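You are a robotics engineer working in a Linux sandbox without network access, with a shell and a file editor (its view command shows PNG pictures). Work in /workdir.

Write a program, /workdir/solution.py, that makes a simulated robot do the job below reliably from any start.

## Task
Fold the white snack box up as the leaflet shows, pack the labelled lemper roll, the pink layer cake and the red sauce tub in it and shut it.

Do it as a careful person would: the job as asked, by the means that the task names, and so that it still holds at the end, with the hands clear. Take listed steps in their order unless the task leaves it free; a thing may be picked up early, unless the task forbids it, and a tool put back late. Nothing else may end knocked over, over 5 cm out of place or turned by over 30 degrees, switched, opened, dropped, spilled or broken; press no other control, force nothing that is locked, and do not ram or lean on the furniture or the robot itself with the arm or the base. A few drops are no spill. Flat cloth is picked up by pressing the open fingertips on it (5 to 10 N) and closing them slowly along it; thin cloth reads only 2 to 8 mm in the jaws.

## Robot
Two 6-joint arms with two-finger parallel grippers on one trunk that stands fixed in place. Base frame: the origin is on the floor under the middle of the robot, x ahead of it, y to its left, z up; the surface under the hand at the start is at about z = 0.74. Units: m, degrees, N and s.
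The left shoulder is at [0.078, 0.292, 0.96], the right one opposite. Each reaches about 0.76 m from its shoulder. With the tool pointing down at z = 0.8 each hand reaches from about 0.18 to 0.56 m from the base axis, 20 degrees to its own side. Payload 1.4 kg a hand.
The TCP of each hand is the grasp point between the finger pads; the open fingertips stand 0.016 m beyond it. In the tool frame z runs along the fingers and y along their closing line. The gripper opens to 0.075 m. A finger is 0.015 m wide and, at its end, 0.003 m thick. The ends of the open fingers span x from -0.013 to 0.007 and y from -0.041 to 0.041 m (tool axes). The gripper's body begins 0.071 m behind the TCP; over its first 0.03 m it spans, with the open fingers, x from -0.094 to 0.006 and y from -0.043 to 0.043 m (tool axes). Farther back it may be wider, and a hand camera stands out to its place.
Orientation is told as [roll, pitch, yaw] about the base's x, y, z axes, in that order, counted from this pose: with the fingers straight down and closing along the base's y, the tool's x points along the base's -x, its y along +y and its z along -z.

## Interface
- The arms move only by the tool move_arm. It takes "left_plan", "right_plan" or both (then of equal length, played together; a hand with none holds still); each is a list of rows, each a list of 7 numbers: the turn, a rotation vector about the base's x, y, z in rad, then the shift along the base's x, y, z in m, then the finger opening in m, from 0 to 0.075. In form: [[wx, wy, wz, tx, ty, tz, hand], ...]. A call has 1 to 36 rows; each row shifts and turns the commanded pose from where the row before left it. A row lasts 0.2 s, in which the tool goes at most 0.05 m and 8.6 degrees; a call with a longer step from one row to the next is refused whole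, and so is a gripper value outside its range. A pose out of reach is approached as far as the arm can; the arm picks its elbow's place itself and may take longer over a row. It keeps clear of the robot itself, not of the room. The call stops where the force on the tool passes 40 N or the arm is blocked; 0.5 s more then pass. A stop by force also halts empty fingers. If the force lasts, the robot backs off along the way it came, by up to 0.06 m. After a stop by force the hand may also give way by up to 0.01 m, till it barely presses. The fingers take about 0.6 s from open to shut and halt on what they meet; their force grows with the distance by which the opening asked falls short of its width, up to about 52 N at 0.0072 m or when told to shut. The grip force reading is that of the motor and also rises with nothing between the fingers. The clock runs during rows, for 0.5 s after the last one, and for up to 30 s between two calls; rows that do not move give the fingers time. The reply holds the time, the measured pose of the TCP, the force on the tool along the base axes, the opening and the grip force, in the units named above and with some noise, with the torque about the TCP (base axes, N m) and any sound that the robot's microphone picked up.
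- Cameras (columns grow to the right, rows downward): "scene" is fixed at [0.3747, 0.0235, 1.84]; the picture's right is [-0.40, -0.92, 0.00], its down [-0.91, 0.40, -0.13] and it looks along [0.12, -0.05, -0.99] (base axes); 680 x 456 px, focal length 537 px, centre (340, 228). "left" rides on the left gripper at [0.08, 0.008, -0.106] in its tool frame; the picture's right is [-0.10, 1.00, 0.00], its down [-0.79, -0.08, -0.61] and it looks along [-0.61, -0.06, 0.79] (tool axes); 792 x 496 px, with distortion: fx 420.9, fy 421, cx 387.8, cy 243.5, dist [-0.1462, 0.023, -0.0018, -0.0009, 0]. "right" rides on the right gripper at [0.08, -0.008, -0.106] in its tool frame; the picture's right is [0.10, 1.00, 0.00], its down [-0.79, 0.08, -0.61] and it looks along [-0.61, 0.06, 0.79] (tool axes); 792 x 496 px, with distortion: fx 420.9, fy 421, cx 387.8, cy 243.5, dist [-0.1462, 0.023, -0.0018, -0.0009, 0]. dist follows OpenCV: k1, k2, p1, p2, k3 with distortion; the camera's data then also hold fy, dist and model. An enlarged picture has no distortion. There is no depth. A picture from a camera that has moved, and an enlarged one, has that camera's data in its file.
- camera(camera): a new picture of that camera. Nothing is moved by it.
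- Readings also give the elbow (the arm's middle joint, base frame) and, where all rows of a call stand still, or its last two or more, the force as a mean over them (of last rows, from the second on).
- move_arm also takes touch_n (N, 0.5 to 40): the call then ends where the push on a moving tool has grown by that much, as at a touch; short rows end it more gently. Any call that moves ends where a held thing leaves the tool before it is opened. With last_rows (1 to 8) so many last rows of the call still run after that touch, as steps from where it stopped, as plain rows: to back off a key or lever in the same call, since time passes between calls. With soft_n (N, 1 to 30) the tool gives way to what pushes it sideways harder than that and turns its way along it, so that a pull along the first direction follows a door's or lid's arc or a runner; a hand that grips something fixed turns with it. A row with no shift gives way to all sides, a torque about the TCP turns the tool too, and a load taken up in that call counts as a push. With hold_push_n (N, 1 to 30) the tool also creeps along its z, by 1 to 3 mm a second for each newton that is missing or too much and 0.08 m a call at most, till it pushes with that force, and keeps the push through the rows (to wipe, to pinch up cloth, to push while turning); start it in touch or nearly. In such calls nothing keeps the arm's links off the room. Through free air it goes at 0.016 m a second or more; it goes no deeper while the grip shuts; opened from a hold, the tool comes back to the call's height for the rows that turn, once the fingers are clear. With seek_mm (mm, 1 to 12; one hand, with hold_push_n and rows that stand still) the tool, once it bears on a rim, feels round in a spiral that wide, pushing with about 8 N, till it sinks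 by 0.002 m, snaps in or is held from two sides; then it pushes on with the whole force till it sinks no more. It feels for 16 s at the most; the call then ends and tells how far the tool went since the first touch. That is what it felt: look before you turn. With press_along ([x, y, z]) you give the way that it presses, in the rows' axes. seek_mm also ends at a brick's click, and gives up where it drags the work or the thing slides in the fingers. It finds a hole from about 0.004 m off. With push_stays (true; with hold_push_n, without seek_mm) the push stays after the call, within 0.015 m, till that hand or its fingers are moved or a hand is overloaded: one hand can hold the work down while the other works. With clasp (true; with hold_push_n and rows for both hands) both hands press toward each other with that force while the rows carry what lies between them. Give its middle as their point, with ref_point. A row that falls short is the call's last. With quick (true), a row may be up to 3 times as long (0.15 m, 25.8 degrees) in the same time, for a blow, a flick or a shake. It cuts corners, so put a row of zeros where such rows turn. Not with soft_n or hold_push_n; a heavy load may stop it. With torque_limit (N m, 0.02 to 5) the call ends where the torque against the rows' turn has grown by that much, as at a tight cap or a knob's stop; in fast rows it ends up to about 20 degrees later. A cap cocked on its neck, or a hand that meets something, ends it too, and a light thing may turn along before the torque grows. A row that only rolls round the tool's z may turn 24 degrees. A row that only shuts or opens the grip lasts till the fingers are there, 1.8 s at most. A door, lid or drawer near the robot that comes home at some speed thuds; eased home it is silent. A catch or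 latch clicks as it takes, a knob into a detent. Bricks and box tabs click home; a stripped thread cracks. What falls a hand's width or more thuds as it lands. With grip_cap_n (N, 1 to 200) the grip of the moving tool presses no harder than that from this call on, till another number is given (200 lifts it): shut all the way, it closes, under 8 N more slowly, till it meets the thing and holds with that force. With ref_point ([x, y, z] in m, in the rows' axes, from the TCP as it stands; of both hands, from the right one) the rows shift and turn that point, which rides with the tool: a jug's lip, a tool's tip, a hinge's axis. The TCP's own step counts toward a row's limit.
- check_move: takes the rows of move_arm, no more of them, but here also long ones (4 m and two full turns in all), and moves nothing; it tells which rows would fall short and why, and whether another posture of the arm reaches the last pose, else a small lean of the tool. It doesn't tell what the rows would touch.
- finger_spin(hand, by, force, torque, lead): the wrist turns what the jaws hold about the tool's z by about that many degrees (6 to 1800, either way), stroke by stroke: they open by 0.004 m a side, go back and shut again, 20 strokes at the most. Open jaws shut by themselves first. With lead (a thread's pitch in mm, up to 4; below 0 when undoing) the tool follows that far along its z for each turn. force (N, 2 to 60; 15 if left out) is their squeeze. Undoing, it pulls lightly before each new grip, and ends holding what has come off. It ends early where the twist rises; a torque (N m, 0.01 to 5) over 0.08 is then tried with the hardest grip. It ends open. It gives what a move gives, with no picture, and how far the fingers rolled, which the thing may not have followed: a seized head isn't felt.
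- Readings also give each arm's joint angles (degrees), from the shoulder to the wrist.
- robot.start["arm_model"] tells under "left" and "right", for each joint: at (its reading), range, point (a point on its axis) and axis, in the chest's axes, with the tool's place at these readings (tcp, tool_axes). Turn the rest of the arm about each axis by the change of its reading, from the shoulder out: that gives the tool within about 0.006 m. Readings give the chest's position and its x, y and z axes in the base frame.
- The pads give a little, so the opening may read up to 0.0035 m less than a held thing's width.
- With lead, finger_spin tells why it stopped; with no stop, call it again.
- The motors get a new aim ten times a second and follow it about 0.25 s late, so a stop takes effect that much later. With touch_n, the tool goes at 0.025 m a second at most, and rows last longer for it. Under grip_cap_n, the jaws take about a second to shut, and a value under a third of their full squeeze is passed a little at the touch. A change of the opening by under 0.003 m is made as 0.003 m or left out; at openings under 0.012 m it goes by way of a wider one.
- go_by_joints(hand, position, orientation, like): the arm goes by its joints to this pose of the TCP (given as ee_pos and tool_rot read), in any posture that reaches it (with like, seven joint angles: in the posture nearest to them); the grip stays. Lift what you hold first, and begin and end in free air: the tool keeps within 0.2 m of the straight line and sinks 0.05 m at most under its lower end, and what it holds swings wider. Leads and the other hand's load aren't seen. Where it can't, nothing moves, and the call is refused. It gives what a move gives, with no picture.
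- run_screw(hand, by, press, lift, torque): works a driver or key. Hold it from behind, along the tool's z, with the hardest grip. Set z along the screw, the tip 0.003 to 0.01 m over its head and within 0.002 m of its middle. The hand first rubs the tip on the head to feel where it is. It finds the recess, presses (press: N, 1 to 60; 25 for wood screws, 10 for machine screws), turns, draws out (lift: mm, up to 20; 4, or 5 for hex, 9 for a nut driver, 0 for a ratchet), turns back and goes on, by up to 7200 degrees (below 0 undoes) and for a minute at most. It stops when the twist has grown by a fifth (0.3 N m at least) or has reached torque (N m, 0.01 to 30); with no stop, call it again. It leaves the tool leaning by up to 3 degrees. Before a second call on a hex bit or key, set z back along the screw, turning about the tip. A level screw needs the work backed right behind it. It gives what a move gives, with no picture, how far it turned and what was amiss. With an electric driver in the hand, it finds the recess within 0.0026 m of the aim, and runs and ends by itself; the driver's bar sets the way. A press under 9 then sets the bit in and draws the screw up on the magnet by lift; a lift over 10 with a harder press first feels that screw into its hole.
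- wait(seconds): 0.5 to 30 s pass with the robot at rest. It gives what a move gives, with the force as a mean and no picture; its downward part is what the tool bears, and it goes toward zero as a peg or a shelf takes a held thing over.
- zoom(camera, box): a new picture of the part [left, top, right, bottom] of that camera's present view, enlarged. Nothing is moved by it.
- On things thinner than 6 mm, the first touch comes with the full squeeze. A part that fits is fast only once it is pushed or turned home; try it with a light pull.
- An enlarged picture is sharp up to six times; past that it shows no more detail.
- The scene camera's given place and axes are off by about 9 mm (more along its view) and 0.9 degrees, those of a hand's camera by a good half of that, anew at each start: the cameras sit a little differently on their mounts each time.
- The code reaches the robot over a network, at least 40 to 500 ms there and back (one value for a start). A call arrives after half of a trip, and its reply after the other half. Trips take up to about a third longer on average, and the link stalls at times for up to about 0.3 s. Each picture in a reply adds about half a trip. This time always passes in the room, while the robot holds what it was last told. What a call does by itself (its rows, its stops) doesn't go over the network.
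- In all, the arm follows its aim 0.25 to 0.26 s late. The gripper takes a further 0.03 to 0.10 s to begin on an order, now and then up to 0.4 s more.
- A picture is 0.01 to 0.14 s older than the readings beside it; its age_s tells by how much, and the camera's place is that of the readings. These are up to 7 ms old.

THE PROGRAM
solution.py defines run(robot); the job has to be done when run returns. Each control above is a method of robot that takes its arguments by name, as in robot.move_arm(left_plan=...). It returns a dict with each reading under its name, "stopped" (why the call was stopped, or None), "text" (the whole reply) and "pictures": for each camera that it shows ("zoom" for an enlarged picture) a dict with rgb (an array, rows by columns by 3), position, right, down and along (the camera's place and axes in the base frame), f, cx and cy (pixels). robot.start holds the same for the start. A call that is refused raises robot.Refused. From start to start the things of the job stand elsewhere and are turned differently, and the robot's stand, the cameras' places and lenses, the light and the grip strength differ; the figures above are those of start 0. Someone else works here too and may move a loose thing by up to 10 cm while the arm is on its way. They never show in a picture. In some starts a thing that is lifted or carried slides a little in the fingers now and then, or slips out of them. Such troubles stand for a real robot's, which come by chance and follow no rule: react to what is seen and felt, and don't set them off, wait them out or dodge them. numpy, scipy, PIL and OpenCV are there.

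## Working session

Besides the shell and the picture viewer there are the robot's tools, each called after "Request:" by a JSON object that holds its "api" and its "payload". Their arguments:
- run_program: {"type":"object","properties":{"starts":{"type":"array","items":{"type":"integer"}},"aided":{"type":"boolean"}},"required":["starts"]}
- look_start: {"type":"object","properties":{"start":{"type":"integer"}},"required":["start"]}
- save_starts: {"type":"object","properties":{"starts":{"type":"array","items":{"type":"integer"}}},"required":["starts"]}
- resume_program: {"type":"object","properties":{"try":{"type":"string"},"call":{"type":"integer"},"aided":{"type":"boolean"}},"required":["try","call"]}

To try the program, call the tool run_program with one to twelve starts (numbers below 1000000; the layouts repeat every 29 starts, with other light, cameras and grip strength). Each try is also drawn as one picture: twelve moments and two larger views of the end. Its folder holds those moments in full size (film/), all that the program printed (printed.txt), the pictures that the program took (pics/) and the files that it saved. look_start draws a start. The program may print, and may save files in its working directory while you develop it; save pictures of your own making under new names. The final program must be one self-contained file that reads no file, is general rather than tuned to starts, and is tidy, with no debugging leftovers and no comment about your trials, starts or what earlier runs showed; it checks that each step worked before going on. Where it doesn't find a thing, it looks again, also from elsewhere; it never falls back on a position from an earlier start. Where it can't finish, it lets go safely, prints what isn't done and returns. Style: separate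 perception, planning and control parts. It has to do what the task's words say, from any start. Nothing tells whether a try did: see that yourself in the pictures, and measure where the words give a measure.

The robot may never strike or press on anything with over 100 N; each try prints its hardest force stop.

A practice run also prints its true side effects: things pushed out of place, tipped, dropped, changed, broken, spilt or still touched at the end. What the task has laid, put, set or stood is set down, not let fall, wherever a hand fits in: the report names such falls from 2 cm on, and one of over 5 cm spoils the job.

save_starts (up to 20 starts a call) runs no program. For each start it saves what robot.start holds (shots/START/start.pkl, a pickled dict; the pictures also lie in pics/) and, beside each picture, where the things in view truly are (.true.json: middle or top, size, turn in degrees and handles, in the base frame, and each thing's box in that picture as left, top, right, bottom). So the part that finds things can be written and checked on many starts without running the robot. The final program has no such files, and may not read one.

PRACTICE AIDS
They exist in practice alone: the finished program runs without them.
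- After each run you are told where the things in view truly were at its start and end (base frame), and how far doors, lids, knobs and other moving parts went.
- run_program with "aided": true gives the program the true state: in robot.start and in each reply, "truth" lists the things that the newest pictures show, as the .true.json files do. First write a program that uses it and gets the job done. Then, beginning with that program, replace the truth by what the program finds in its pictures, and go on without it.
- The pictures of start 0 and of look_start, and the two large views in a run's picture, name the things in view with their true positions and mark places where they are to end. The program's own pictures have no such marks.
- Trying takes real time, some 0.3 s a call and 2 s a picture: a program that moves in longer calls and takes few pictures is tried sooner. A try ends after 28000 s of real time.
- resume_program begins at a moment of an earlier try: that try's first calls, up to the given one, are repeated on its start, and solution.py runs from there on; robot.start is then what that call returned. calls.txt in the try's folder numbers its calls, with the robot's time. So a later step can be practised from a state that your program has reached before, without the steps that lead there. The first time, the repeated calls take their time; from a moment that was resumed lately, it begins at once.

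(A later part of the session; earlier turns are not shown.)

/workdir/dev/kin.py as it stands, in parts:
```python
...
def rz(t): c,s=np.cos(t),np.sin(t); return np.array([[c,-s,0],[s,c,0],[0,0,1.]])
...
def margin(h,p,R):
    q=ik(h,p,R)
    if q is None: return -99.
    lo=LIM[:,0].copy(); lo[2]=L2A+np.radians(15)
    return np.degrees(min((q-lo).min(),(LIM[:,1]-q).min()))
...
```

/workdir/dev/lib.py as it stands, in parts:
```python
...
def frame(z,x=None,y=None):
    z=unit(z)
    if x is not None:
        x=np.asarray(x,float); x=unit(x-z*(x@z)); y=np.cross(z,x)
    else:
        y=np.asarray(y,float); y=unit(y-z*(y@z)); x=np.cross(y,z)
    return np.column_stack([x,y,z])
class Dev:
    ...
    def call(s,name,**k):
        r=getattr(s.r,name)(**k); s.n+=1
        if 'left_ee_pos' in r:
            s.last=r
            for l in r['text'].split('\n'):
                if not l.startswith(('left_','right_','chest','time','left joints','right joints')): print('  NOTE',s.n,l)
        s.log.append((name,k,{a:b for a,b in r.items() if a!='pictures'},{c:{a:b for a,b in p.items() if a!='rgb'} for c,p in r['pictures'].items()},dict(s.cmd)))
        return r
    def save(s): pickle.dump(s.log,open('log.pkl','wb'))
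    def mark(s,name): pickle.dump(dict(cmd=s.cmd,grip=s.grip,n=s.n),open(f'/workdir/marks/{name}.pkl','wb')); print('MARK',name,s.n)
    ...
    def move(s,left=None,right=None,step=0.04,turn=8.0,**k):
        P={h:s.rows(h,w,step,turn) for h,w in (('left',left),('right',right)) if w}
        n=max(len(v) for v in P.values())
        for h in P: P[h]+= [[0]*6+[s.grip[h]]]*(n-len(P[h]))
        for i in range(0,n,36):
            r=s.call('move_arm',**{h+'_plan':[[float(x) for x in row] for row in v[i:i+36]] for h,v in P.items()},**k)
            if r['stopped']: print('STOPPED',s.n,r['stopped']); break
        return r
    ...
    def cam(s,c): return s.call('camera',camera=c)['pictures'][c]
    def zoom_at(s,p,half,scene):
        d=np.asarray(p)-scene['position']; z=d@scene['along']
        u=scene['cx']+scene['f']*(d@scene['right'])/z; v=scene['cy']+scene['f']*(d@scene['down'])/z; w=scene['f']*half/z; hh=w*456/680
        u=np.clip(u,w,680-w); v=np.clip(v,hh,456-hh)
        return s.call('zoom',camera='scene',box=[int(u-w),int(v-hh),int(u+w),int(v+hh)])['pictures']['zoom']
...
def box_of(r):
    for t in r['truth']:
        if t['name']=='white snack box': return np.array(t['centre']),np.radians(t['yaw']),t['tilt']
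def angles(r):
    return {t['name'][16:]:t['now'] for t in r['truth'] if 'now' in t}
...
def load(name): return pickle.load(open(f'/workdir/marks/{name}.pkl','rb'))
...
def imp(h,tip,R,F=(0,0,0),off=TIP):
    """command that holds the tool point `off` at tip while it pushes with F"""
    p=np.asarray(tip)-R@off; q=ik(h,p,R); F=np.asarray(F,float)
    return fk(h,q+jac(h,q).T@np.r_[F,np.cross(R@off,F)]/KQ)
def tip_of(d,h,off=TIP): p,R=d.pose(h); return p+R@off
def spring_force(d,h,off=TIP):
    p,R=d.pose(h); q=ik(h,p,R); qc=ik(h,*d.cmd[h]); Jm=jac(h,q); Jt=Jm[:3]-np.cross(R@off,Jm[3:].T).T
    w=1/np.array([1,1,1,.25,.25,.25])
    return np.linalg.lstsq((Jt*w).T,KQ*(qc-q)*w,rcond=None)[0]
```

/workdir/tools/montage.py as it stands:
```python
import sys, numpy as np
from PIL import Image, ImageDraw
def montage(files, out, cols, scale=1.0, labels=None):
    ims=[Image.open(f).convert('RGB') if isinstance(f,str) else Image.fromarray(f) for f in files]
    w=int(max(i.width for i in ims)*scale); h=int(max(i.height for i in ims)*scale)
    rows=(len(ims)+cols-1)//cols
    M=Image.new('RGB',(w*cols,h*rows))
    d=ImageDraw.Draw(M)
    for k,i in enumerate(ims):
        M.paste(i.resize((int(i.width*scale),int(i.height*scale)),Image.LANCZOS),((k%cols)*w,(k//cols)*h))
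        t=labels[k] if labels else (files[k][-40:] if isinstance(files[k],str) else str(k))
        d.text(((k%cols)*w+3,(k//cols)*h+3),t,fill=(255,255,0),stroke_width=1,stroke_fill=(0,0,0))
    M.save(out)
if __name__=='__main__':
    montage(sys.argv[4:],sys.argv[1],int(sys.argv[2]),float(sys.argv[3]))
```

Request:
{"api": "resume_program", "payload": {"try": "runs/007_start23", "call": 13, "aided": true}}

```text
start 23: the program ran to its end; ended at 37 s after 25 calls; force stops 0; side effects: sb box is still touched; picture: runs/011_start23/film.png
truly, at the start (base frame, m): white snack box middle [0.436, -0.026, 0.741], turned -89.0 degrees; labelled lemper roll middle [0.455, 0.276, 0.757], turned 97.0 degrees; white snack box inside top [0.44, -0.026, 0.743], turned -89.0 degrees; pink layer cake middle [0.618, 0.223, 0.751], turned -148.0 degrees; red sauce tub middle [0.487, -0.347, 0.753], turned -147.0 degrees; white snack box left front ear middle [0.341, 0.095, 0.741], turned to -0.0 degrees (shut 90.0, open 0.0); white snack box right front ear middle [0.346, -0.15, 0.741], turned to -0.0 degrees (shut 90.0, open 0.0); white snack box front wall middle [0.342, -0.027, 0.741], turned to 0.0 degrees (shut 90.0, open 0.0); white snack box left outer wall middle [0.434, 0.105, 0.741], turned to 0.0 degrees (shut 90.0, open 0.0); white snack box left wall top middle [0.433, 0.141, 0.741], turned to 0.0 degrees (shut 90.0, open 0.0); white snack box left inner wall middle [0.432, 0.177, 0.741], turned to 0.0 degrees (shut 90.0, open 0.0); white snack box right outer wall middle [0.439, -0.157, 0.741], turned to 0.0 degrees (shut 90.0, open 0.0); white snack box right wall top middle [0.439, -0.192, 0.741], turned to 0.0 degrees (shut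 90.0, open 0.0); white snack box right inner wall middle [0.44, -0.228, 0.741], turned to 0.0 degrees (shut 90.0, open 0.0); white snack box left back ear middle [0.526, 0.099, 0.741], turned to 0.0 degrees (shut 90.0, open 0.0); white snack box right back ear middle [0.531, -0.146, 0.741], turned to 0.0 degrees (shut 90.0, open 0.0)
truly, at the end (base frame, m): white snack box middle [0.465, -0.036, 0.741], turned -81.0 degrees; labelled lemper roll middle [0.455, 0.276, 0.757], turned 97.0 degrees; white snack box inside top [0.469, -0.035, 0.743], turned -81.0 degrees; pink layer cake middle [0.618, 0.223, 0.751], turned -148.0 degrees; red sauce tub middle [0.487, -0.347, 0.753], turned -147.0 degrees; white snack box left outer wall middle [0.444, 0.093, 0.742], turned to 0.0 degrees (shut 90.0, open 0.0); white snack box left back ear middle [0.537, 0.1, 0.742], turned to 0.0 degrees (shut 90.0, open 0.0); white snack box front wall middle [0.372, -0.051, 0.742], turned to 0.0 degrees (shut 90.0, open 0.0); white snack box left wall top middle [0.438, 0.129, 0.742], turned to 0.0 degrees (shut 90.0, open 0.0); white snack box back wall middle [0.558, -0.021, 0.741], turned to 0.0 degrees (shut 90.0, open 0.0); white snack box right front ear middle [0.393, -0.172, 0.742], turned to 0.0 degrees (shut 90.0, open 0.0); white snack box left front ear middle [0.354, 0.07, 0.742], turned to 0.0 degrees (shut 90.0, open 0.0); white snack box right outer wall middle [0.486, -0.165, 0.742], turned to 0.0 degrees (shut 90.0, open 0.0); white snack box left inner wall middle [0.433, 0.164, 0.742], turned to -0.0 degrees (shut 90.0, open 0.0); white snack box right wall top middle [0.491, -0.201, 0.742], turned to -0.0 degrees (shut 90.0, open 0.0); white snack box left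 lid wing middle [0.632, 0.103, 0.742], turned to 0.0 degrees (shut 90.0, open 0.0)
truly, parts that move: white snack box left front ear turns from 90 (shut) to 0 (open) degrees: -0 at the start, -0 to -0 on the way, 0 at the end; white snack box right front ear turns from 90 (shut) to 0 (open) degrees: -0 at the start, -0 to -0 on the way, 0 at the end; white snack box front wall turns from 90 (shut) to 0 (open) degrees: 0 at the start, 0 to 0 on the way, 0 at the end; white snack box left outer wall turns from 90 (shut) to 0 (open) degrees: 0 at the start, 0 to 0 on the way, 0 at the end; white snack box left wall top turns from 90 (shut) to 0 (open) degrees: 0 at the start, 0 to 0 on the way, 0 at the end; white snack box left inner wall turns from 90 (shut) to 0 (open) degrees: 0 at the start, 0 to 0 on the way, -0 at the end; white snack box right outer wall turns from 90 (shut) to 0 (open) degrees: 0 at the start, 0 to 0 on the way, 0 at the end; white snack box right wall top turns from 90 (shut) to 0 (open) degrees: 0 at the start, 0 to 0 on the way, -0 at the end
22] [ 0.6 -0.2 -4.3] [-0.4, -0.3, 5.4] 0.0 [ 0.445 -0.032  0.741] [-0.   0.8 -0. ]
16 [ 0.3148 -0.1006  0.7424] [ 1.4 -0.1 -4.5] [-0.5, 2.1, 3.0] 0.0 [ 0.445 -0.032  0.741] [-0.2  0.8 -0.1]
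17 [ 0.3151 -0.1005  0.7424] [ 2.3 -0.1 -4.6] [-2.0, 3.4, 3.3] 0.0 [ 0.445 -0.032  0.741] [-0.3  1.  -0.1]
18 [ 0.3152 -0.1007  0.7421] [ 3.2 -0.2 -4.4] [-3.5, 0.2, 1.9] 0.0 [ 0.445 -0.032  0.741] [-0.1  1.1 -0.2]
19 [ 0.3248 -0.0977  0.7423] [ 2.5 -0.  -3.3] [-1.8, 0.4, 1.7] 0.0 [ 0.446 -0.033  0.741] [ 0.2 -1.2 -0.3]
20 [ 0.3318 -0.0989  0.7427] [ 2.3  0.4 -2.7] [-2.2, 0.1, 1.7] 0.0 [ 0.452 -0.034  0.741] [ 0.1 -2.3 -0.4]
21 [ 0.3352 -0.0987  0.7427] [ 2.5  0.5 -2.1] [0.7, 1.8, 1.5] -0.0 [ 0.454 -0.034  0.741] [ 0.2 -3.   0.1]
22 [ 0.3433 -0.0965  0.7433] [ 2.1  0.4 -1.1] [0.9, 0.7, 0.1] 0.0 [ 0.461 -0.035  0.741] [ 1.  -4.4 -0.1]
23 [ 0.3512 -0.0933  0.7448] [ 1.9  0.3 -0.9] [-3.6, -2.0, 2.6] -0.0 [ 0.465 -0.036  0.741] [ 1.4 -6.  -0.2]
MARK b 24
25 [ 0.3898 -0.0806  0.751 ] [ 0.1 -0.3 -0.1] [-3.5, -2.9, 0.9] -0.0 [ 0.465 -0.036  0.741] [ 2.8 -8.4 -0.2]
26 [ 0.3901 -0.0799  0.7523] [ 0.3 -0.4  0. ] [-1.5, -0.4, -0.8] -0.0 [ 0.465 -0.036  0.741] [ 2.7 -8.4 -0.3]
27 [ 0.391  -0.0804  0.7534] [ 0.2 -0.2  0.4] [-0.2, -0.2, -0.4] -0.0 [ 0.465 -0.036  0.741] [ 2.4 -8.5 -0.2]
28 [ 0.3909 -0.0811  0.7535] [ 0.2 -0.2  1.3] [0.7, 0.5, -0.8] 0.0 [ 0.465 -0.036  0.741] [ 2.3 -8.3 -0.2]
29 [ 0.3913 -0.0817  0.7549] [ 0.2 -0.1  1.6] [-0.5, 0.3, -1.3] 0.0 [ 0.465 -0.036  0.741] [ 2.3 -8.4 -0.1]
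30 [ 0.3916 -0.0824  0.756 ] [0.1 0.1 1.9] [-0.8, -1.1, -1.0] 0.0 [ 0.465 -0.036  0.741] [ 1.7 -8.7 -0.1]
31 [ 0.3932 -0.082   0.76  ] [0.5 0.  0.9] [1.6, 1.1, -1.1] 0.0 [ 0.465 -0.036  0.741] [ 2.  -9.  -0.2]
32 [ 0.3933 -0.0828  0.7619] [0.  0.2 1.5] [-0.7, -2.0, -1.0] 0.0 [ 0.465 -0.036  0.741] [ 1.7 -9.1 -0.3]
33 [ 0.3951 -0.0823  0.7659] [-0.4  0.1  2.2] [0.2, 0.1, -0.4] 0.0 [ 0.465 -0.036  0.741] [ 2.  -9.3 -0.4]
34 [ 0.3973 -0.0819  0.7714] [-0.5  0.1  1.8] [0.2, 0.1, -0.6] 0.0 [ 0.465 -0.036  0.741] [ 2.1 -9.6 -0.4]
35 [ 0.3985 -0.0824  0.7766] [-0.5  0.   1.4] [-0.6, 0.1, -0.7] 0.0 [ 0.465 -0.036  0.741] [ 2.2 -9.7 -0.4]
36 [ 0.3988 -0.0826  0.7804] [-0.2  0.   1.2] [-1.7, -0.7, -1.5] 0.0 [ 0.465 -0.036  0.741] [ 2.1 -9.1 -0.4]
{'left outer wall': 0.0, 'left back ear': 0.0, 'front wall': 0.0, 'left wall top': 0.0, 'back wall': 0.0, 'right front ear': 0.0, 'left front ear': 0.0, 'right outer wall': 0.0, 'left inner wall': -0.0, 'right wall top': -0.0, 'left lid wing': 0.0}
MARK c 38
```

```bash
cd /workdir
cat > solution.py <<'E'
import sys; sys.path.insert(0,'/workdir/dev')
from lib import *
np.set_printoptions(precision=4,suppress=True,linewidth=200)
def run(robot):
    d=Dev(robot); up=np.array([0,0,1.]); h='right'
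    c,a,_=box_of(robot.start); B=rz(a); c[2]=0.74
    W=lambda x,y,z: c+B@[x,y,z]
    RL=frame([0.0,-0.45,-0.9],y=[1,0,0]); pl=W(-0.02,0,0.003)
    lam=np.radians(55); zz=np.array([0.25*np.sin(lam),np.sin(lam),-np.cos(lam)])
    t0=W(0.245,0.0,0.0)
    RR=max([frame(zz,y=[0,0,s]) for s in (1,-1)],key=lambda R:margin(h,t0,R)); print(RR,margin(h,t0,RR),margin('left',pl,RL))
    off=np.array([0,0.0375*(-1 if RR[2,1]>0 else 1),0.016])
    def show(r):
        A=angles(r); print(d.n,tip_of(d,h,off),spring_force(d,h,off).round(1),[A.get('right '+k) for k in ('outer wall','wall top','inner wall')],box_of(r)[0][:2])
    d.move(left=[(*imp('left',pl+0.05*up,RL),0.075)],right=[imp(h,t0+0.1*up,RR,off=off),imp(h,t0+0.03*up,RR,off=off)])
    d.move(left=[imp('left',pl,RL),imp('left',pl,RL,[0,0,-15])],step=0.01); print(tip_of(d,'left'),pl,spring_force(d,'left'))
    d.cam('scene')
    show(d.move(right=[imp(h,t0,RR,[0,0,-2.5],off)],step=0.005))
    t0=tip_of(d,h,off)
    for i in range(1,11):
        show(d.move(right=[imp(h,t0+[0,0.002*i,0],RR,[0,min(0.7*i,3),-2],off)],step=0.005))
    d.cam('right')
    d.mark('b')
    d.save()
E
```

```text
(no output)
```

Request:
{"api": "run_program", "payload": {"starts": [23], "aided": true}}

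```text
start 23: the program ran to its end; ended at 17 s after 15 calls; force stops 0; side effects: sb box is still touched; sb tub is still touched; picture: runs/012_start23/film.png
truly, at the start (base frame, m): white snack box middle [0.436, -0.026, 0.741], turned -89.0 degrees; labelled lemper roll middle [0.455, 0.276, 0.757], turned 97.0 degrees; white snack box inside top [0.44, -0.026, 0.743], turned -89.0 degrees; pink layer cake middle [0.618, 0.223, 0.751], turned -148.0 degrees; red sauce tub middle [0.487, -0.347, 0.753], turned -147.0 degrees; white snack box left front ear middle [0.341, 0.095, 0.741], turned to -0.0 degrees (shut 90.0, open 0.0); white snack box right front ear middle [0.346, -0.15, 0.741], turned to -0.0 degrees (shut 90.0, open 0.0); white snack box front wall middle [0.342, -0.027, 0.741], turned to 0.0 degrees (shut 90.0, open 0.0); white snack box left outer wall middle [0.434, 0.105, 0.741], turned to 0.0 degrees (shut 90.0, open 0.0); white snack box left wall top middle [0.433, 0.141, 0.741], turned to 0.0 degrees (shut 90.0, open 0.0); white snack box left inner wall middle [0.432, 0.177, 0.741], turned to 0.0 degrees (shut 90.0, open 0.0); white snack box right outer wall middle [0.439, -0.157, 0.741], turned to 0.0 degrees (shut 90.0, open 0.0); white snack box right wall top middle [0.439, -0.192, 0.741], turned to 0.0 degrees (shut 90.0, open 0.0); white snack box right inner wall middle [0.44, -0.228, 0.741], turned to 0.0 degrees (shut 90.0, open 0.0); white snack box left back ear middle [0.526, 0.099, 0.741], turned to 0.0 degrees (shut 90.0, open 0.0); white snack box right back ear middle [0.531, -0.146, 0.741], turned to 0.0 degrees (shut 90.0, open 0.0)
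truly, at the end (base frame, m): white snack box middle [0.436, -0.026, 0.741], turned -89.0 degrees; labelled lemper roll middle [0.455, 0.276, 0.757], turned 97.0 degrees; white snack box inside top [0.44, -0.026, 0.743], turned -89.0 degrees; pink layer cake middle [0.618, 0.223, 0.751], turned -148.0 degrees; red sauce tub middle [0.489, -0.324, 0.755], turned -147.0 degrees; white snack box right inner wall middle [0.44, -0.228, 0.742], turned to -0.0 degrees (shut 90.0, open 0.0); white snack box right wall top middle [0.439, -0.192, 0.742], turned to -0.0 degrees (shut 90.0, open 0.0); white snack box front wall middle [0.342, -0.027, 0.741], turned to 0.0 degrees (shut 90.0, open 0.0); white snack box right outer wall middle [0.439, -0.157, 0.742], turned to 0.0 degrees (shut 90.0, open 0.0); white snack box back wall middle [0.53, -0.024, 0.742], turned to -0.0 degrees (shut 90.0, open 0.0); white snack box left outer wall middle [0.434, 0.105, 0.741], turned to 0.0 degrees (shut 90.0, open 0.0); white snack box left front ear middle [0.341, 0.095, 0.741], turned to 0.0 degrees (shut 90.0, open 0.0); white snack box left back ear middle [0.526, 0.099, 0.741], turned to 0.0 degrees (shut 90.0, open 0.0); white snack box left wall top middle [0.433, 0.141, 0.742], turned to -0.0 degrees (shut 90.0, open 0.0); white snack box right front ear middle [0.346, -0.15, 0.742], turned to 0.0 degrees (shut 90.0, open 0.0); white snack box right back ear middle [0.531, -0.146, 0.742], turned to -0.0 degrees (shut 90.0, open 0.0)
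truly, parts that move: white snack box left front ear turns from 90 (shut) to 0 (open) degrees: -0 at the start, -0 to -0 on the way, 0 at the end; white snack box right front ear turns from 90 (shut) to 0 (open) degrees: -0 at the start, -0 to -0 on the way, 0 at the end; white snack box front wall turns from 90 (shut) to 0 (open) degrees: 0 at the start, 0 to 0 on the way, 0 at the end; white snack box left outer wall turns from 90 (shut) to 0 (open) degrees: 0 at the start, 0 to 0 on the way, 0 at the end; white snack box left wall top turns from 90 (shut) to 0 (open) degrees: 0 at the start, 0 to 0 on the way, -0 at the end; white snack box left inner wall turns from 90 (shut) to 0 (open) degrees: 0 at the start, 0 to 0 on the way, 0 at the end; white snack box right outer wall turns from 90 (shut) to 0 (open) degrees: 0 at the start, 0 to 0 on the way, 0 at the end; white snack box right wall top turns from 90 (shut) to 0 (open) degrees: 0 at the start, 0 to 0 on the way, -0 at the end
[[-0.9701  0.1363  0.2006]
 [ 0.2425  0.5451  0.8025]
 [ 0.      0.8272 -0.5619]] 32.261272715293856 54.888109792424494
[ 0.4313 -0.0029  0.7413] [ 0.4357 -0.006   0.743 ] [  0.2267  -0.2251 -15.1548]
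4 [ 0.4418 -0.274   0.7464] [ 0.8  2.4 -5.2] [0.0, -0.0, -0.0] [ 0.436 -0.026]
5 [ 0.4416 -0.2735  0.7471] [ 0.2  1.4 -2.5] [0.0, -0.0, -0.0] [ 0.436 -0.026]
6 [ 0.4407 -0.2704  0.7469] [ 0.4  1.8 -2.3] [0.0, -0.0, -0.0] [ 0.436 -0.026]
7 [ 0.4405 -0.2667  0.7472] [ 0.2  2.  -2.2] [0.0, -0.0, -0.0] [ 0.436 -0.026]
8 [ 0.4404 -0.261   0.7479] [ 0.1  1.6 -1.8] [0.0, -0.0, -0.0] [ 0.436 -0.026]
9 [ 0.4409 -0.2595  0.7478] [-0.1  1.9 -1.7] [0.0, -0.0, -0.0] [ 0.436 -0.026]
10 [ 0.4408 -0.2578  0.748 ] [ 0.1  2.1 -1.9] [0.0, -0.0, -0.0] [ 0.436 -0.026]
11 [ 0.4404 -0.2567  0.7478] [ 0.2  2.3 -2.1] [0.0, -0.0, -0.0] [ 0.436 -0.026]
12 [ 0.441  -0.254   0.7478] [ 0.   2.  -1.9] [0.0, -0.0, -0.0] [ 0.436 -0.026]
13 [ 0.4413 -0.2527  0.7482] [ 0.1  2.3 -2.2] [0.0, -0.0, -0.0] [ 0.436 -0.026]
14 [ 0.4393 -0.2483  0.7481] [ 0.   1.6 -1.7] [0.0, -0.0, -0.0] [ 0.436 -0.026]
MARK b 15
```

```bash
cd /workdir && cat > solution.py <<'E'
import sys; sys.path.insert(0,'/workdir/dev')
from lib import *
np.set_printoptions(precision=4,suppress=True,linewidth=200)
def run(robot):
    d=Dev(robot); up=np.array([0,0,1.]); h='right'
    c,a,_=box_of(robot.start); B=rz(a); c[2]=0.74
    W=lambda x,y,z: c+B@[x,y,z]
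    RL=frame(B@[0.45,0,-0.9],y=B[:,1]); pl=W(-0.02,0,0.003)
    lam=np.radians(52); zz=B@np.array([-np.sin(lam),0,-np.cos(lam)]); n=-B[:,0]
    t0=W(0.245,0.0,0.0)
    RR=max([frame(zz,y=[0,0,s]) for s in (1,-1)],key=lambda R:margin(h,t0,R)); print(margin(h,t0,RR),margin('left',pl,RL))
    off=np.array([0,0.0375*(-1 if RR[2,1]>0 else 1),0.016])
    def show(r):
        A=angles(r); print(d.n,(tip_of(d,h,off)-c)@B,(spring_force(d,h,off)@B).round(1),[A.get('right '+k) for k in ('outer wall','wall top','inner wall')],box_of(r)[0][:2])
    d.move(left=[(*imp('left',pl+0.05*up,RL),0.075)],right=[imp(h,t0+0.1*up,RR,off=off),imp(h,t0+0.03*up,RR,off=off)])
    d.move(left=[imp('left',pl,RL),imp('left',pl,RL,[0,0,-15])],step=0.01); print(tip_of(d,'left'),pl,spring_force(d,'left'))
    d.cam('scene')
    show(d.move(right=[imp(h,t0,RR,[0,0,-2.5],off)],step=0.005))
    t0=tip_of(d,h,off)
    for i in range(1,11):
        show(d.move(right=[imp(h,t0+n*0.002*i,RR,n*min(0.7*i,3)-2*up,off)],step=0.005))
    d.cam('right')
    d.mark('b')
    d.save()
E
```

```text
(no output)
```

Request:
{"api": "run_program", "payload": {"starts": [20], "aided": true}}

```text
start 20: the program ran to its end; ended at 17 s after 15 calls; force stops 0; side effects: sb box is still touched; sb box right inner is still touched; picture: runs/013_start20/film.png
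truly, at the start (base frame, m): white snack box middle [0.429, -0.056, 0.741], turned -113.0 degrees; labelled lemper roll middle [0.552, 0.339, 0.757], turned 153.0 degrees; white snack box inside top [0.433, -0.057, 0.743], turned -113.0 degrees; pink layer cake middle [0.463, 0.274, 0.751], turned 41.0 degrees; red sauce tub middle [0.489, -0.52, 0.753], turned -9.0 degrees; white snack box left front ear middle [0.392, 0.093, 0.741], turned to -0.0 degrees (shut 90.0, open 0.0); white snack box right front ear middle [0.296, -0.132, 0.741], turned to -0.0 degrees (shut 90.0, open 0.0); white snack box left wall top middle [0.494, 0.098, 0.741], turned to 0.0 degrees (shut 90.0, open 0.0); white snack box left inner wall middle [0.508, 0.13, 0.741], turned to 0.0 degrees (shut 90.0, open 0.0); white snack box left outer wall middle [0.48, 0.065, 0.741], turned to 0.0 degrees (shut 90.0, open 0.0); white snack box right outer wall middle [0.378, -0.176, 0.741], turned to 0.0 degrees (shut 90.0, open 0.0); white snack box right wall top middle [0.363, -0.209, 0.741], turned to 0.0 degrees (shut 90.0, open 0.0); white snack box front wall middle [0.343, -0.019, 0.741], turned to 0.0 degrees (shut 90.0, open 0.0); white snack box right inner wall middle [0.35, -0.242, 0.741], turned to 0.0 degrees (shut 90.0, open 0.0); white snack box right back ear middle [0.466, -0.205, 0.741], turned to 0.0 degrees (shut 90.0, open 0.0); white snack box left back ear middle [0.562, 0.021, 0.741], turned to 0.0 degrees (shut 90.0, open 0.0)
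truly, at the end (base frame, m): white snack box middle [0.429, -0.056, 0.741], turned -113.0 degrees; labelled lemper roll middle [0.552, 0.339, 0.757], turned 153.0 degrees; white snack box inside top [0.433, -0.057, 0.743], turned -113.0 degrees; pink layer cake middle [0.463, 0.274, 0.751], turned 41.0 degrees; red sauce tub middle [0.489, -0.52, 0.753], turned -9.0 degrees; white snack box right inner wall middle [0.35, -0.241, 0.741], turned to -0.0 degrees (shut 90.0, open 0.0); white snack box right wall top middle [0.363, -0.209, 0.741], turned to -0.0 degrees (shut 90.0, open 0.0); white snack box right outer wall middle [0.378, -0.176, 0.741], turned to -0.0 degrees (shut 90.0, open 0.0); white snack box front wall middle [0.343, -0.019, 0.741], turned to 0.0 degrees (shut 90.0, open 0.0); white snack box left outer wall middle [0.48, 0.065, 0.741], turned to 0.0 degrees (shut 90.0, open 0.0); white snack box back wall middle [0.516, -0.093, 0.741], turned to 0.0 degrees (shut 90.0, open 0.0); white snack box left front ear middle [0.392, 0.093, 0.741], turned to 0.0 degrees (shut 90.0, open 0.0); white snack box left back ear middle [0.562, 0.021, 0.741], turned to 0.0 degrees (shut 90.0, open 0.0); white snack box left wall top middle [0.494, 0.098, 0.741], turned to -0.0 degrees (shut 90.0, open 0.0); white snack box right front ear middle [0.296, -0.132, 0.742], turned to 0.0 degrees (shut 90.0, open 0.0); white snack box right back ear middle [0.466, -0.205, 0.741], turned to 0.0 degrees (shut 90.0, open 0.0)
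truly, parts that move: white snack box left front ear turns from 90 (shut) to 0 (open) degrees: -0 at the start, -0 to -0 on the way, 0 at the end; white snack box right front ear turns from 90 (shut) to 0 (open) degrees: -0 at the start, -0 to -0 on the way, 0 at the end; white snack box left wall top turns from 90 (shut) to 0 (open) degrees: 0 at the start, 0 to 0 on the way, -0 at the end; white snack box left inner wall turns from 90 (shut) to 0 (open) degrees: 0 at the start, 0 to 0 on the way, 0 at the end; white snack box left outer wall turns from 90 (shut) to 0 (open) degrees: 0 at the start, 0 to 0 on the way, 0 at the end; white snack box right outer wall turns from 90 (shut) to 0 (open) degrees: 0 at the start, 0 to 0 on the way, -0 at the end; white snack box right wall top turns from 90 (shut) to 0 (open) degrees: 0 at the start, 0 to 0 on the way, -0 at the end; white snack box front wall turns from 90 (shut) to 0 (open) degrees: 0 at the start, 0 to 0 on the way, 0 at the end
36.02171825022791 35.5069791054311
[ 0.4357 -0.0346  0.7444] [ 0.4368 -0.0376  0.743 ] [  0.0052  -0.5114 -15.7651]
4 [ 0.246  -0.0024  0.0049] [-3.2  0.3 -6.5] [0.0, -0.0, -0.0] [ 0.429 -0.056]
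5 [ 0.2455 -0.0025  0.0054] [-1.9  0.1 -3.3] [0.0, -0.0, -0.0] [ 0.429 -0.056]
6 [ 0.2435 -0.0018  0.0053] [-2.6  0.  -3.1] [0.0, -0.0, -0.0] [ 0.429 -0.056]
7 [ 0.2405 -0.0006  0.0054] [-2.5 -0.2 -2.5] [0.0, -0.0, -0.0] [ 0.429 -0.056]
8 [ 0.2355 -0.0029  0.0058] [-1.7  0.1 -1.3] [0.0, -0.0, -0.0] [ 0.429 -0.056]
9 [ 0.2326 -0.0025  0.0055] [-0.9 -0.1 -0.6] [0.0, -0.0, -0.0] [ 0.429 -0.056]
10 [ 0.2307 -0.002   0.0058] [-1.1 -0.1 -1. ] [-0.0, -0.0, -0.0] [ 0.429 -0.056]
11 [ 0.2305 -0.002   0.006 ] [-2.4 -0.  -2.1] [-0.0, -0.0, -0.0] [ 0.429 -0.056]
12 [ 0.2303 -0.0021  0.0059] [-3.6  0.1 -3. ] [-0.0, -0.0, -0.0] [ 0.429 -0.056]
13 [ 0.2301 -0.0021  0.0057] [-4.7  0.2 -3.9] [-0.0, -0.0, -0.0] [ 0.429 -0.056]
14 [ 0.2299 -0.0023  0.0054] [-5.9  0.3 -4.8] [-0.0, -0.0, -0.0] [ 0.429 -0.056]
MARK b 15
```

```bash
cd /workdir && cat > solution.py <<'E'
import sys; sys.path.insert(0,'/workdir/dev')
from lib import *
np.set_printoptions(precision=4,suppress=True,linewidth=200)
def run(robot):
    d=Dev(robot,load('b')); up=np.array([0,0,1.]); h='right'
    c=np.array([0.429,-0.056,0.74]); B=rz(np.radians(-113))
    W=lambda x,y,z: c+B@[x,y,z]
    lam=np.radians(52); zz=B@np.array([-np.sin(lam),0,-np.cos(lam)]); n=-B[:,0]
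    t0=W(0.245,0.0,0.0)
    RR=max([frame(zz,y=[0,0,s]) for s in (1,-1)],key=lambda R:margin(h,t0,R))
    off=np.array([0,0.0375*(-1 if RR[2,1]>0 else 1),0.016])
    def show(r):
        A=angles(r); print(d.n,(tip_of(d,h,off)-c)@B,(spring_force(d,h,off)@B).round(1),[A.get('right '+k) for k in ('outer wall','wall top','inner wall')],box_of(r)[0][:2])
    t0=tip_of(d,h,off)
    for fz in (-2,0,1,2):
        show(d.move(right=[imp(h,t0,RR,n*5+fz*up,off)],step=0.005))
    d.cam('right')
    for i in range(1,9):
        show(d.move(right=[imp(h,t0+n*0.003*i+up*0.004*i,RR,n*4+2*up,off)],step=0.005))
    d.cam('right'); d.cam('scene')
    d.mark('c')
    d.save()
E
```

```text
(no output)
```

Request:
{"api": "resume_program", "payload": {"try": "runs/013_start20", "call": 15, "aided": true}}

```text
start 20: the program ran to its end; ended at 28 s after 15 calls; force stops 0; side effects: sb box is still touched; picture: runs/014_start20/film.png
truly, at the start (base frame, m): white snack box middle [0.429, -0.056, 0.741], turned -113.0 degrees; labelled lemper roll middle [0.552, 0.339, 0.757], turned 153.0 degrees; white snack box inside top [0.433, -0.057, 0.743], turned -113.0 degrees; pink layer cake middle [0.463, 0.274, 0.751], turned 41.0 degrees; red sauce tub middle [0.489, -0.52, 0.753], turned -9.0 degrees; white snack box left front ear middle [0.392, 0.093, 0.741], turned to -0.0 degrees (shut 90.0, open 0.0); white snack box right front ear middle [0.296, -0.132, 0.741], turned to -0.0 degrees (shut 90.0, open 0.0); white snack box left wall top middle [0.494, 0.098, 0.741], turned to 0.0 degrees (shut 90.0, open 0.0); white snack box left inner wall middle [0.508, 0.13, 0.741], turned to 0.0 degrees (shut 90.0, open 0.0); white snack box left outer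 wall middle [0.48, 0.065, 0.741], turned to 0.0 degrees (shut 90.0, open 0.0); white snack box right outer wall middle [0.378, -0.176, 0.741], turned to 0.0 degrees (shut 90.0, open 0.0); white snack box right wall top middle [0.363, -0.209, 0.741], turned to 0.0 degrees (shut 90.0, open 0.0); white snack box front wall middle [0.343, -0.019, 0.741], turned to 0.0 degrees (shut 90.0, open 0.0); white snack box right inner wall middle [0.35, -0.242, 0.741], turned to 0.0 degrees (shut 90.0, open 0.0); white snack box right back ear middle [0.466, -0.205, 0.741], turned to 0.0 degrees (shut 90.0, open 0.0); white snack box left back ear middle [0.562, 0.021, 0.741], turned to 0.0 degrees (shut 90.0, open 0.0)
truly, at the end (base frame, m): white snack box middle [0.429, -0.055, 0.741], turned -113.0 degrees; labelled lemper roll middle [0.552, 0.339, 0.757], turned 153.0 degrees; white snack box inside top [0.433, -0.057, 0.743], turned -113.0 degrees; pink layer cake middle [0.463, 0.274, 0.751], turned 41.0 degrees; red sauce tub middle [0.489, -0.52, 0.753], turned -9.0 degrees; white snack box right inner wall middle [0.35, -0.241, 0.742], turned to -0.0 degrees (shut 90.0, open 0.0); white snack box right wall top middle [0.364, -0.209, 0.742], turned to -0.0 degrees (shut 90.0, open 0.0); white snack box front wall middle [0.343, -0.019, 0.742], turned to 0.0 degrees (shut 90.0, open 0.0); white snack box left outer wall middle [0.48, 0.065, 0.741], turned to 0.0 degrees (shut 90.0, open 0.0); white snack box right outer wall middle [0.378, -0.176, 0.742], turned to 0.0 degrees (shut 90.0, open 0.0); white snack box back wall middle [0.516, -0.092, 0.741], turned to 0.0 degrees (shut 90.0, open 0.0); white snack box left front ear middle [0.392, 0.094, 0.742], turned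 to 0.0 degrees (shut 90.0, open 0.0); white snack box left back ear middle [0.562, 0.021, 0.742], turned to 0.0 degrees (shut 90.0, open 0.0); white snack box left wall top middle [0.495, 0.098, 0.742], turned to -0.0 degrees (shut 90.0, open 0.0); white snack box right front ear middle [0.296, -0.132, 0.742], turned to -0.0 degrees (shut 90.0, open 0.0); white snack box right back ear middle [0.466, -0.204, 0.741], turned to 0.0 degrees (shut 90.0, open 0.0)
truly, parts that move: white snack box left front ear turns from 90 (shut) to 0 (open) degrees: -0 at the start, -0 to -0 on the way, 0 at the end; white snack box right front ear turns from 90 (shut) to 0 (open) degrees: -0 at the start, -0 to -0 on the way, -0 at the end; white snack box left wall top turns from 90 (shut) to 0 (open) degrees: 0 at the start, 0 to 0 on the way, -0 at the end; white snack box left inner wall turns from 90 (shut) to 0 (open) degrees: 0 at the start, 0 to 0 on the way, 0 at the end; white snack box left outer wall turns from 90 (shut) to 0 (open) degrees: 0 at the start, 0 to 0 on the way, 0 at the end; white snack box right outer wall turns from 90 (shut) to 0 (open) degrees: 0 at the start, 0 to 0 on the way, 0 at the end; white snack box right wall top turns from 90 (shut) to 0 (open) degrees: 0 at the start, 0 to 0 on the way, -0 at the end; white snack box front wall turns from 90 (shut) to 0 (open) degrees: 0 at the start, 0 to 0 on the way, 0 at the end
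16 [ 0.2301 -0.002   0.0061] [-5.4  0.1 -2.6] [0.0, -0.0, -0.0] [ 0.429 -0.056]
17 [ 0.2294 -0.0022  0.0067] [-5.1  0.1 -0.6] [0.0, -0.0, -0.0] [ 0.429 -0.056]
18 [ 0.2293 -0.0021  0.007 ] [-5.2  0.1  0.2] [0.0, -0.0, -0.0] [ 0.429 -0.056]
19 [ 0.2207 -0.0044  0.014 ] [-2.5  0.2  0.6] [0.0, -0.0, -0.0] [ 0.429 -0.055]
21 [ 0.2161 -0.0043  0.0184] [-0.5  0.2  0.9] [0.0, -0.0, -0.0] [ 0.429 -0.055]
22 [ 0.2132 -0.0031  0.0234] [-1.   0.1  0.2] [0.0, -0.0, -0.0] [ 0.429 -0.055]
23 [ 0.2091 -0.0027  0.0281] [-0.5  0.1  0.4] [0.0, -0.0, -0.0] [ 0.429 -0.055]
24 [ 0.2053 -0.0037  0.0326] [-0.   0.1  0.6] [0.0, -0.0, -0.0] [ 0.429 -0.055]
25 [ 0.202  -0.0032  0.0369] [0.1 0.1 0.6] [0.0, -0.0, -0.0] [ 0.429 -0.055]
26 [ 0.1989 -0.0038  0.0414] [-0.1  0.2  0.3] [0.0, -0.0, -0.0] [ 0.429 -0.055]
27 [ 0.1961 -0.0038  0.0452] [0.  0.1 0.4] [0.0, -0.0, -0.0] [ 0.429 -0.055]
28 [ 0.1937 -0.0039  0.0494] [-0.5  0.2 -0. ] [0.0, -0.0, -0.0] [ 0.429 -0.055]
MARK c 30
```

```bash
cd /workdir && cat > solution.py <<'E'
import sys; sys.path.insert(0,'/workdir/dev')
from lib import *
np.set_printoptions(precision=4,suppress=True,linewidth=200)
def run(robot):
    d=Dev(robot,load('c')); up=np.array([0,0,1.]); h='right'
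    c=np.array([0.429,-0.056,0.74]); B=rz(np.radians(-113))
    W=lambda x,y,z: c+B@[x,y,z]
    n=-B[:,0]
    def show(r):
        A=angles(r); print(d.n,((tip_of(d,h,off)-c)@B*1e3).round(1),(spring_force(d,h,off)@B).round(1),[A.get('right '+k) for k in ('outer wall','wall top','inner wall')])
    for L in (15,):
        lam=np.radians(L); zz=B@np.array([-np.sin(lam),0,-np.cos(lam)])
        t0=W(0.240,0.0,0.0)
        RR=max([frame(zz,y=[0,0,s]) for s in (1,-1)],key=lambda R:margin(h,t0,R))
        off=np.array([0,0.0375*(-1 if RR[2,1]>0 else 1),0.016])
        d.move(right=[imp(h,t0+0.03*up,RR,off=off)])
        show(d.move(right=[imp(h,t0,RR,[0,0,-2.5],off)],step=0.005))
        t0=tip_of(d,h,off)
        for i in range(1,9):
            show(d.move(right=[imp(h,t0+n*0.0015*i,RR,n*0.7*i-3*up,off)],step=0.005))
        t0=tip_of(d,h,off)
        for fz in (-2,0,1,2,3):
            show(d.move(right=[imp(h,t0,RR,n*5.5+fz*up,off)],step=0.005))
        d.cam('right')
        for i in range(1,5):
            show(d.move(right=[imp(h,t0+up*0.004*i,RR,n*5+3*up,off)],step=0.005))
    d.cam('right'); d.cam('scene')
    d.mark('d')
    d.save()
E
```

```text
(no output)
```

Request:
{"api": "resume_program", "payload": {"try": "runs/014_start20", "call": 30, "aided": true}}

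```text
start 20: the program ran to its end; ended at 46 s after 22 calls; force stops 0; side effects: sb box is still touched; sb box right inner is still touched; picture: runs/015_start20/film.png
truly, at the start (base frame, m): white snack box middle [0.429, -0.056, 0.741], turned -113.0 degrees; labelled lemper roll middle [0.552, 0.339, 0.757], turned 153.0 degrees; white snack box inside top [0.433, -0.057, 0.743], turned -113.0 degrees; pink layer cake middle [0.463, 0.274, 0.751], turned 41.0 degrees; red sauce tub middle [0.489, -0.52, 0.753], turned -9.0 degrees; white snack box left front ear middle [0.392, 0.093, 0.741], turned to -0.0 degrees (shut 90.0, open 0.0); white snack box right front ear middle [0.296, -0.132, 0.741], turned to -0.0 degrees (shut 90.0, open 0.0); white snack box left wall top middle [0.494, 0.098, 0.741], turned to 0.0 degrees (shut 90.0, open 0.0); white snack box left inner wall middle [0.508, 0.13, 0.741], turned to 0.0 degrees (shut 90.0, open 0.0); white snack box left outer wall middle [0.48, 0.065, 0.741], turned to 0.0 degrees (shut 90.0, open 0.0); white snack box right outer wall middle [0.378, -0.176, 0.741], turned to 0.0 degrees (shut 90.0, open 0.0); white snack box right wall top middle [0.363, -0.209, 0.741], turned to 0.0 degrees (shut 90.0, open 0.0); white snack box front wall middle [0.343, -0.019, 0.741], turned to 0.0 degrees (shut 90.0, open 0.0); white snack box right inner wall middle [0.35, -0.242, 0.741], turned to 0.0 degrees (shut 90.0, open 0.0); white snack box right back ear middle [0.466, -0.205, 0.741], turned to 0.0 degrees (shut 90.0, open 0.0); white snack box left back ear middle [0.562, 0.021, 0.741], turned to 0.0 degrees (shut 90.0, open 0.0)
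truly, at the end (base frame, m): white snack box middle [0.429, -0.055, 0.741], turned -113.0 degrees; white snack box inside top [0.433, -0.057, 0.743], turned -113.0 degrees; pink layer cake middle [0.463, 0.274, 0.751], turned 41.0 degrees; red sauce tub middle [0.489, -0.52, 0.753], turned -9.0 degrees; white snack box right inner wall middle [0.35, -0.24, 0.754], turned to 3.9 degrees (shut 90.0, open 0.0); white snack box right wall top middle [0.364, -0.209, 0.747], turned to 4.2 degrees (shut 90.0, open 0.0); white snack box right outer wall middle [0.378, -0.176, 0.744], turned to 4.3 degrees (shut 90.0, open 0.0); white snack box front wall middle [0.343, -0.019, 0.742], turned to 0.0 degrees (shut 90.0, open 0.0); white snack box left outer wall middle [0.48, 0.065, 0.741], turned to 0.0 degrees (shut 90.0, open 0.0); white snack box back wall middle [0.516, -0.092, 0.741], turned to 0.0 degrees (shut 90.0, open 0.0); white snack box right back ear middle [0.466, -0.204, 0.741], turned to 0.0 degrees (shut 90.0, open 0.0); white snack box right front ear middle [0.296, -0.132, 0.742], turned to -0.0 degrees (shut 90.0, open 0.0); white snack box left front ear middle [0.392, 0.094, 0.742], turned to 0.0 degrees (shut 90.0, open 0.0); white snack box left back ear middle [0.562, 0.021, 0.741], turned to 0.0 degrees (shut 90.0, open 0.0); white snack box left wall top middle [0.495, 0.098, 0.741], turned to -0.0 degrees (shut 90.0, open 0.0); white snack box left inner wall middle [0.508, 0.131, 0.741], turned to -0.0 degrees (shut 90.0, open 0.0)
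truly, parts that move: white snack box left front ear turns from 90 (shut) to 0 (open) degrees: -0 at the start, -0 to -0 on the way, 0 at the end; white snack box right front ear turns from 90 (shut) to 0 (open) degrees: -0 at the start, -0 to -0 on the way, -0 at the end; white snack box left wall top turns from 90 (shut) to 0 (open) degrees: 0 at the start, 0 to 0 on the way, -0 at the end; white snack box left inner wall turns from 90 (shut) to 0 (open) degrees: 0 at the start, 0 to 0 on the way, -0 at the end; white snack box left outer wall turns from 90 (shut) to 0 (open) degrees: 0 at the start, 0 to 0 on the way, 0 at the end; white snack box right outer wall turns from 90 (shut) to 0 (open) degrees: 0 at the start, 0 to 4.3 on the way, 4.3 at the end; white snack box right wall top turns from 90 (shut) to 0 (open) degrees: 0 at the start, 0 to 4.2 on the way, 4.2 at the end; white snack box front wall turns from 90 (shut) to 0 (open) degrees: 0 at the start, 0 to 0 on the way, 0 at the end
32 [241.1  -0.3   0.7] [-0.3 -0.1 -3.1] [0.0, -0.0, -0.0]
33 [240.8  -0.3   1. ] [-1.  -0.1 -3.3] [0.0, -0.0, -0.0]
34 [238.9  -1.    1.3] [-1.6 -0.  -3.5] [0.0, 0.0, -0.0]
35 [235.5  -0.7   1.1] [-1.8 -0.  -3. ] [0.0, 0.0, -0.0]
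36 [231.   -0.    1.1] [-1.8  0.  -2.6] [0.0, 0.0, -0.0]
37 [230.4   0.2   1.3] [-2.8  0.  -3. ] [0.0, 0.0, -0.0]
38 [230.1   0.2   1.4] [-3.8  0.  -3.3] [0.0, 0.0, -0.0]
39 [229.9  -0.1   1.3] [-4.7 -0.  -3.3] [0.0, 0.0, -0.0]
40 [229.2   0.1   1.2] [-5.6 -0.1 -3.4] [0.0, 0.0, -0.0]
41 [229.3   0.1   1.2] [-5.4 -0.1 -1.9] [0.0, 0.0, -0.0]
42 [229.2   0.2   1.5] [-5.4 -0.1 -0.1] [0.1, 0.0, -0.0]
43 [229.1   0.1   1.9] [-5.5 -0.1  0.6] [0.2, 0.0, -0.0]
44 [229.1   0.1   2.5] [-5.6 -0.1  1.1] [0.4, 0.0, -0.0]
45 [229.1   0.2   3.5] [-5.7 -0.   1.1] [0.9, 0.0, -0.0]
47 [229.2   0.1   8.1] [-5.4  0.   0.4] [1.7, 1.2, 1.0]
48 [228.9   0.3  11.5] [-5.2  0.   1.1] [2.5, 1.8, 1.6]
49 [228.6   0.3  15.8] [-5.2  0.   0.9] [3.3, 3.0, 2.7]
50 [227.9   0.4  20.7] [-5.1  0.   0.3] [4.3, 4.2, 3.9]
MARK d 52
```

```bash
cd /workdir && cat > solution.py <<'E'
import sys; sys.path.insert(0,'/workdir/dev')
from lib import *
import json
np.set_printoptions(precision=4,suppress=True,linewidth=200)
def run(robot):
    d=Dev(robot,load('d')); up=np.array([0,0,1.]); h='right'
    sc={k:np.array(v) for k,v in json.load(open('/workdir/shots/20/pics/000_scene.json')).items()}
    c=np.array([0.429,-0.056,0.74]); B=rz(np.radians(-113))
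    W=lambda x,y,z: c+B@[x,y,z]
    n=-B[:,0]
    def show(r):
        A=angles(r); print(d.n,((tip_of(d,h,off)-c)@B*1e3).round(1),(spring_force(d,h,off)@B).round(1),[A.get('right '+k) for k in ('outer wall','wall top','inner wall')])
    def ori(L):
        lam=np.radians(L); zz=B@np.array([-np.sin(lam),0,-np.cos(lam)])
        return max([frame(zz,y=[0,0,s]) for s in (1,-1)],key=lambda R:R[:,0]@d.cmd[h][1][:,0])
    sg=(-1 if ori(15)[2,1]>0 else 1)
    for (x,z,L,fn,fz,g) in [(224,32,20,4,2,75),(217,45,28,3,1,75),(207,55,36,2,0.5,60),(190,58,45,1,0,40),(170,58,50,0,0,20),(150,58,50,0,0,0),(130,55,50,0,0,0),(110,52,50,0,0,0),(98,50,50,0,0,0),(85,48,50,0,0,0)]:
        off=np.array([0,g/2000*sg,0.016])
        show(d.move(right=[(*imp(h,W(x/1e3,0,z/1e3),ori(L),n*fn+fz*up,off),g/1000)],step=0.005))
        if x in (207,150,98): d.zoom_at(W(0.1,0,0.05),0.25,sc)
    show(d.call('wait',seconds=2))
    d.mark('e')
    for x,z in [(100,50),(115,50),(130,50),(150,50),(200,50),(260,50)]:
        show(d.move(right=[imp(h,W(x/1e3,0,z/1e3),ori(50),off=off)],step=0.01))
    for i in range(3): show(d.call('wait',seconds=3))
    d.zoom_at(W(0.1,0,0.05),0.25,sc)
    d.cam('right'); d.cam('scene')
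    d.mark('f')
    d.save()
E
```

```text
(no output)
```

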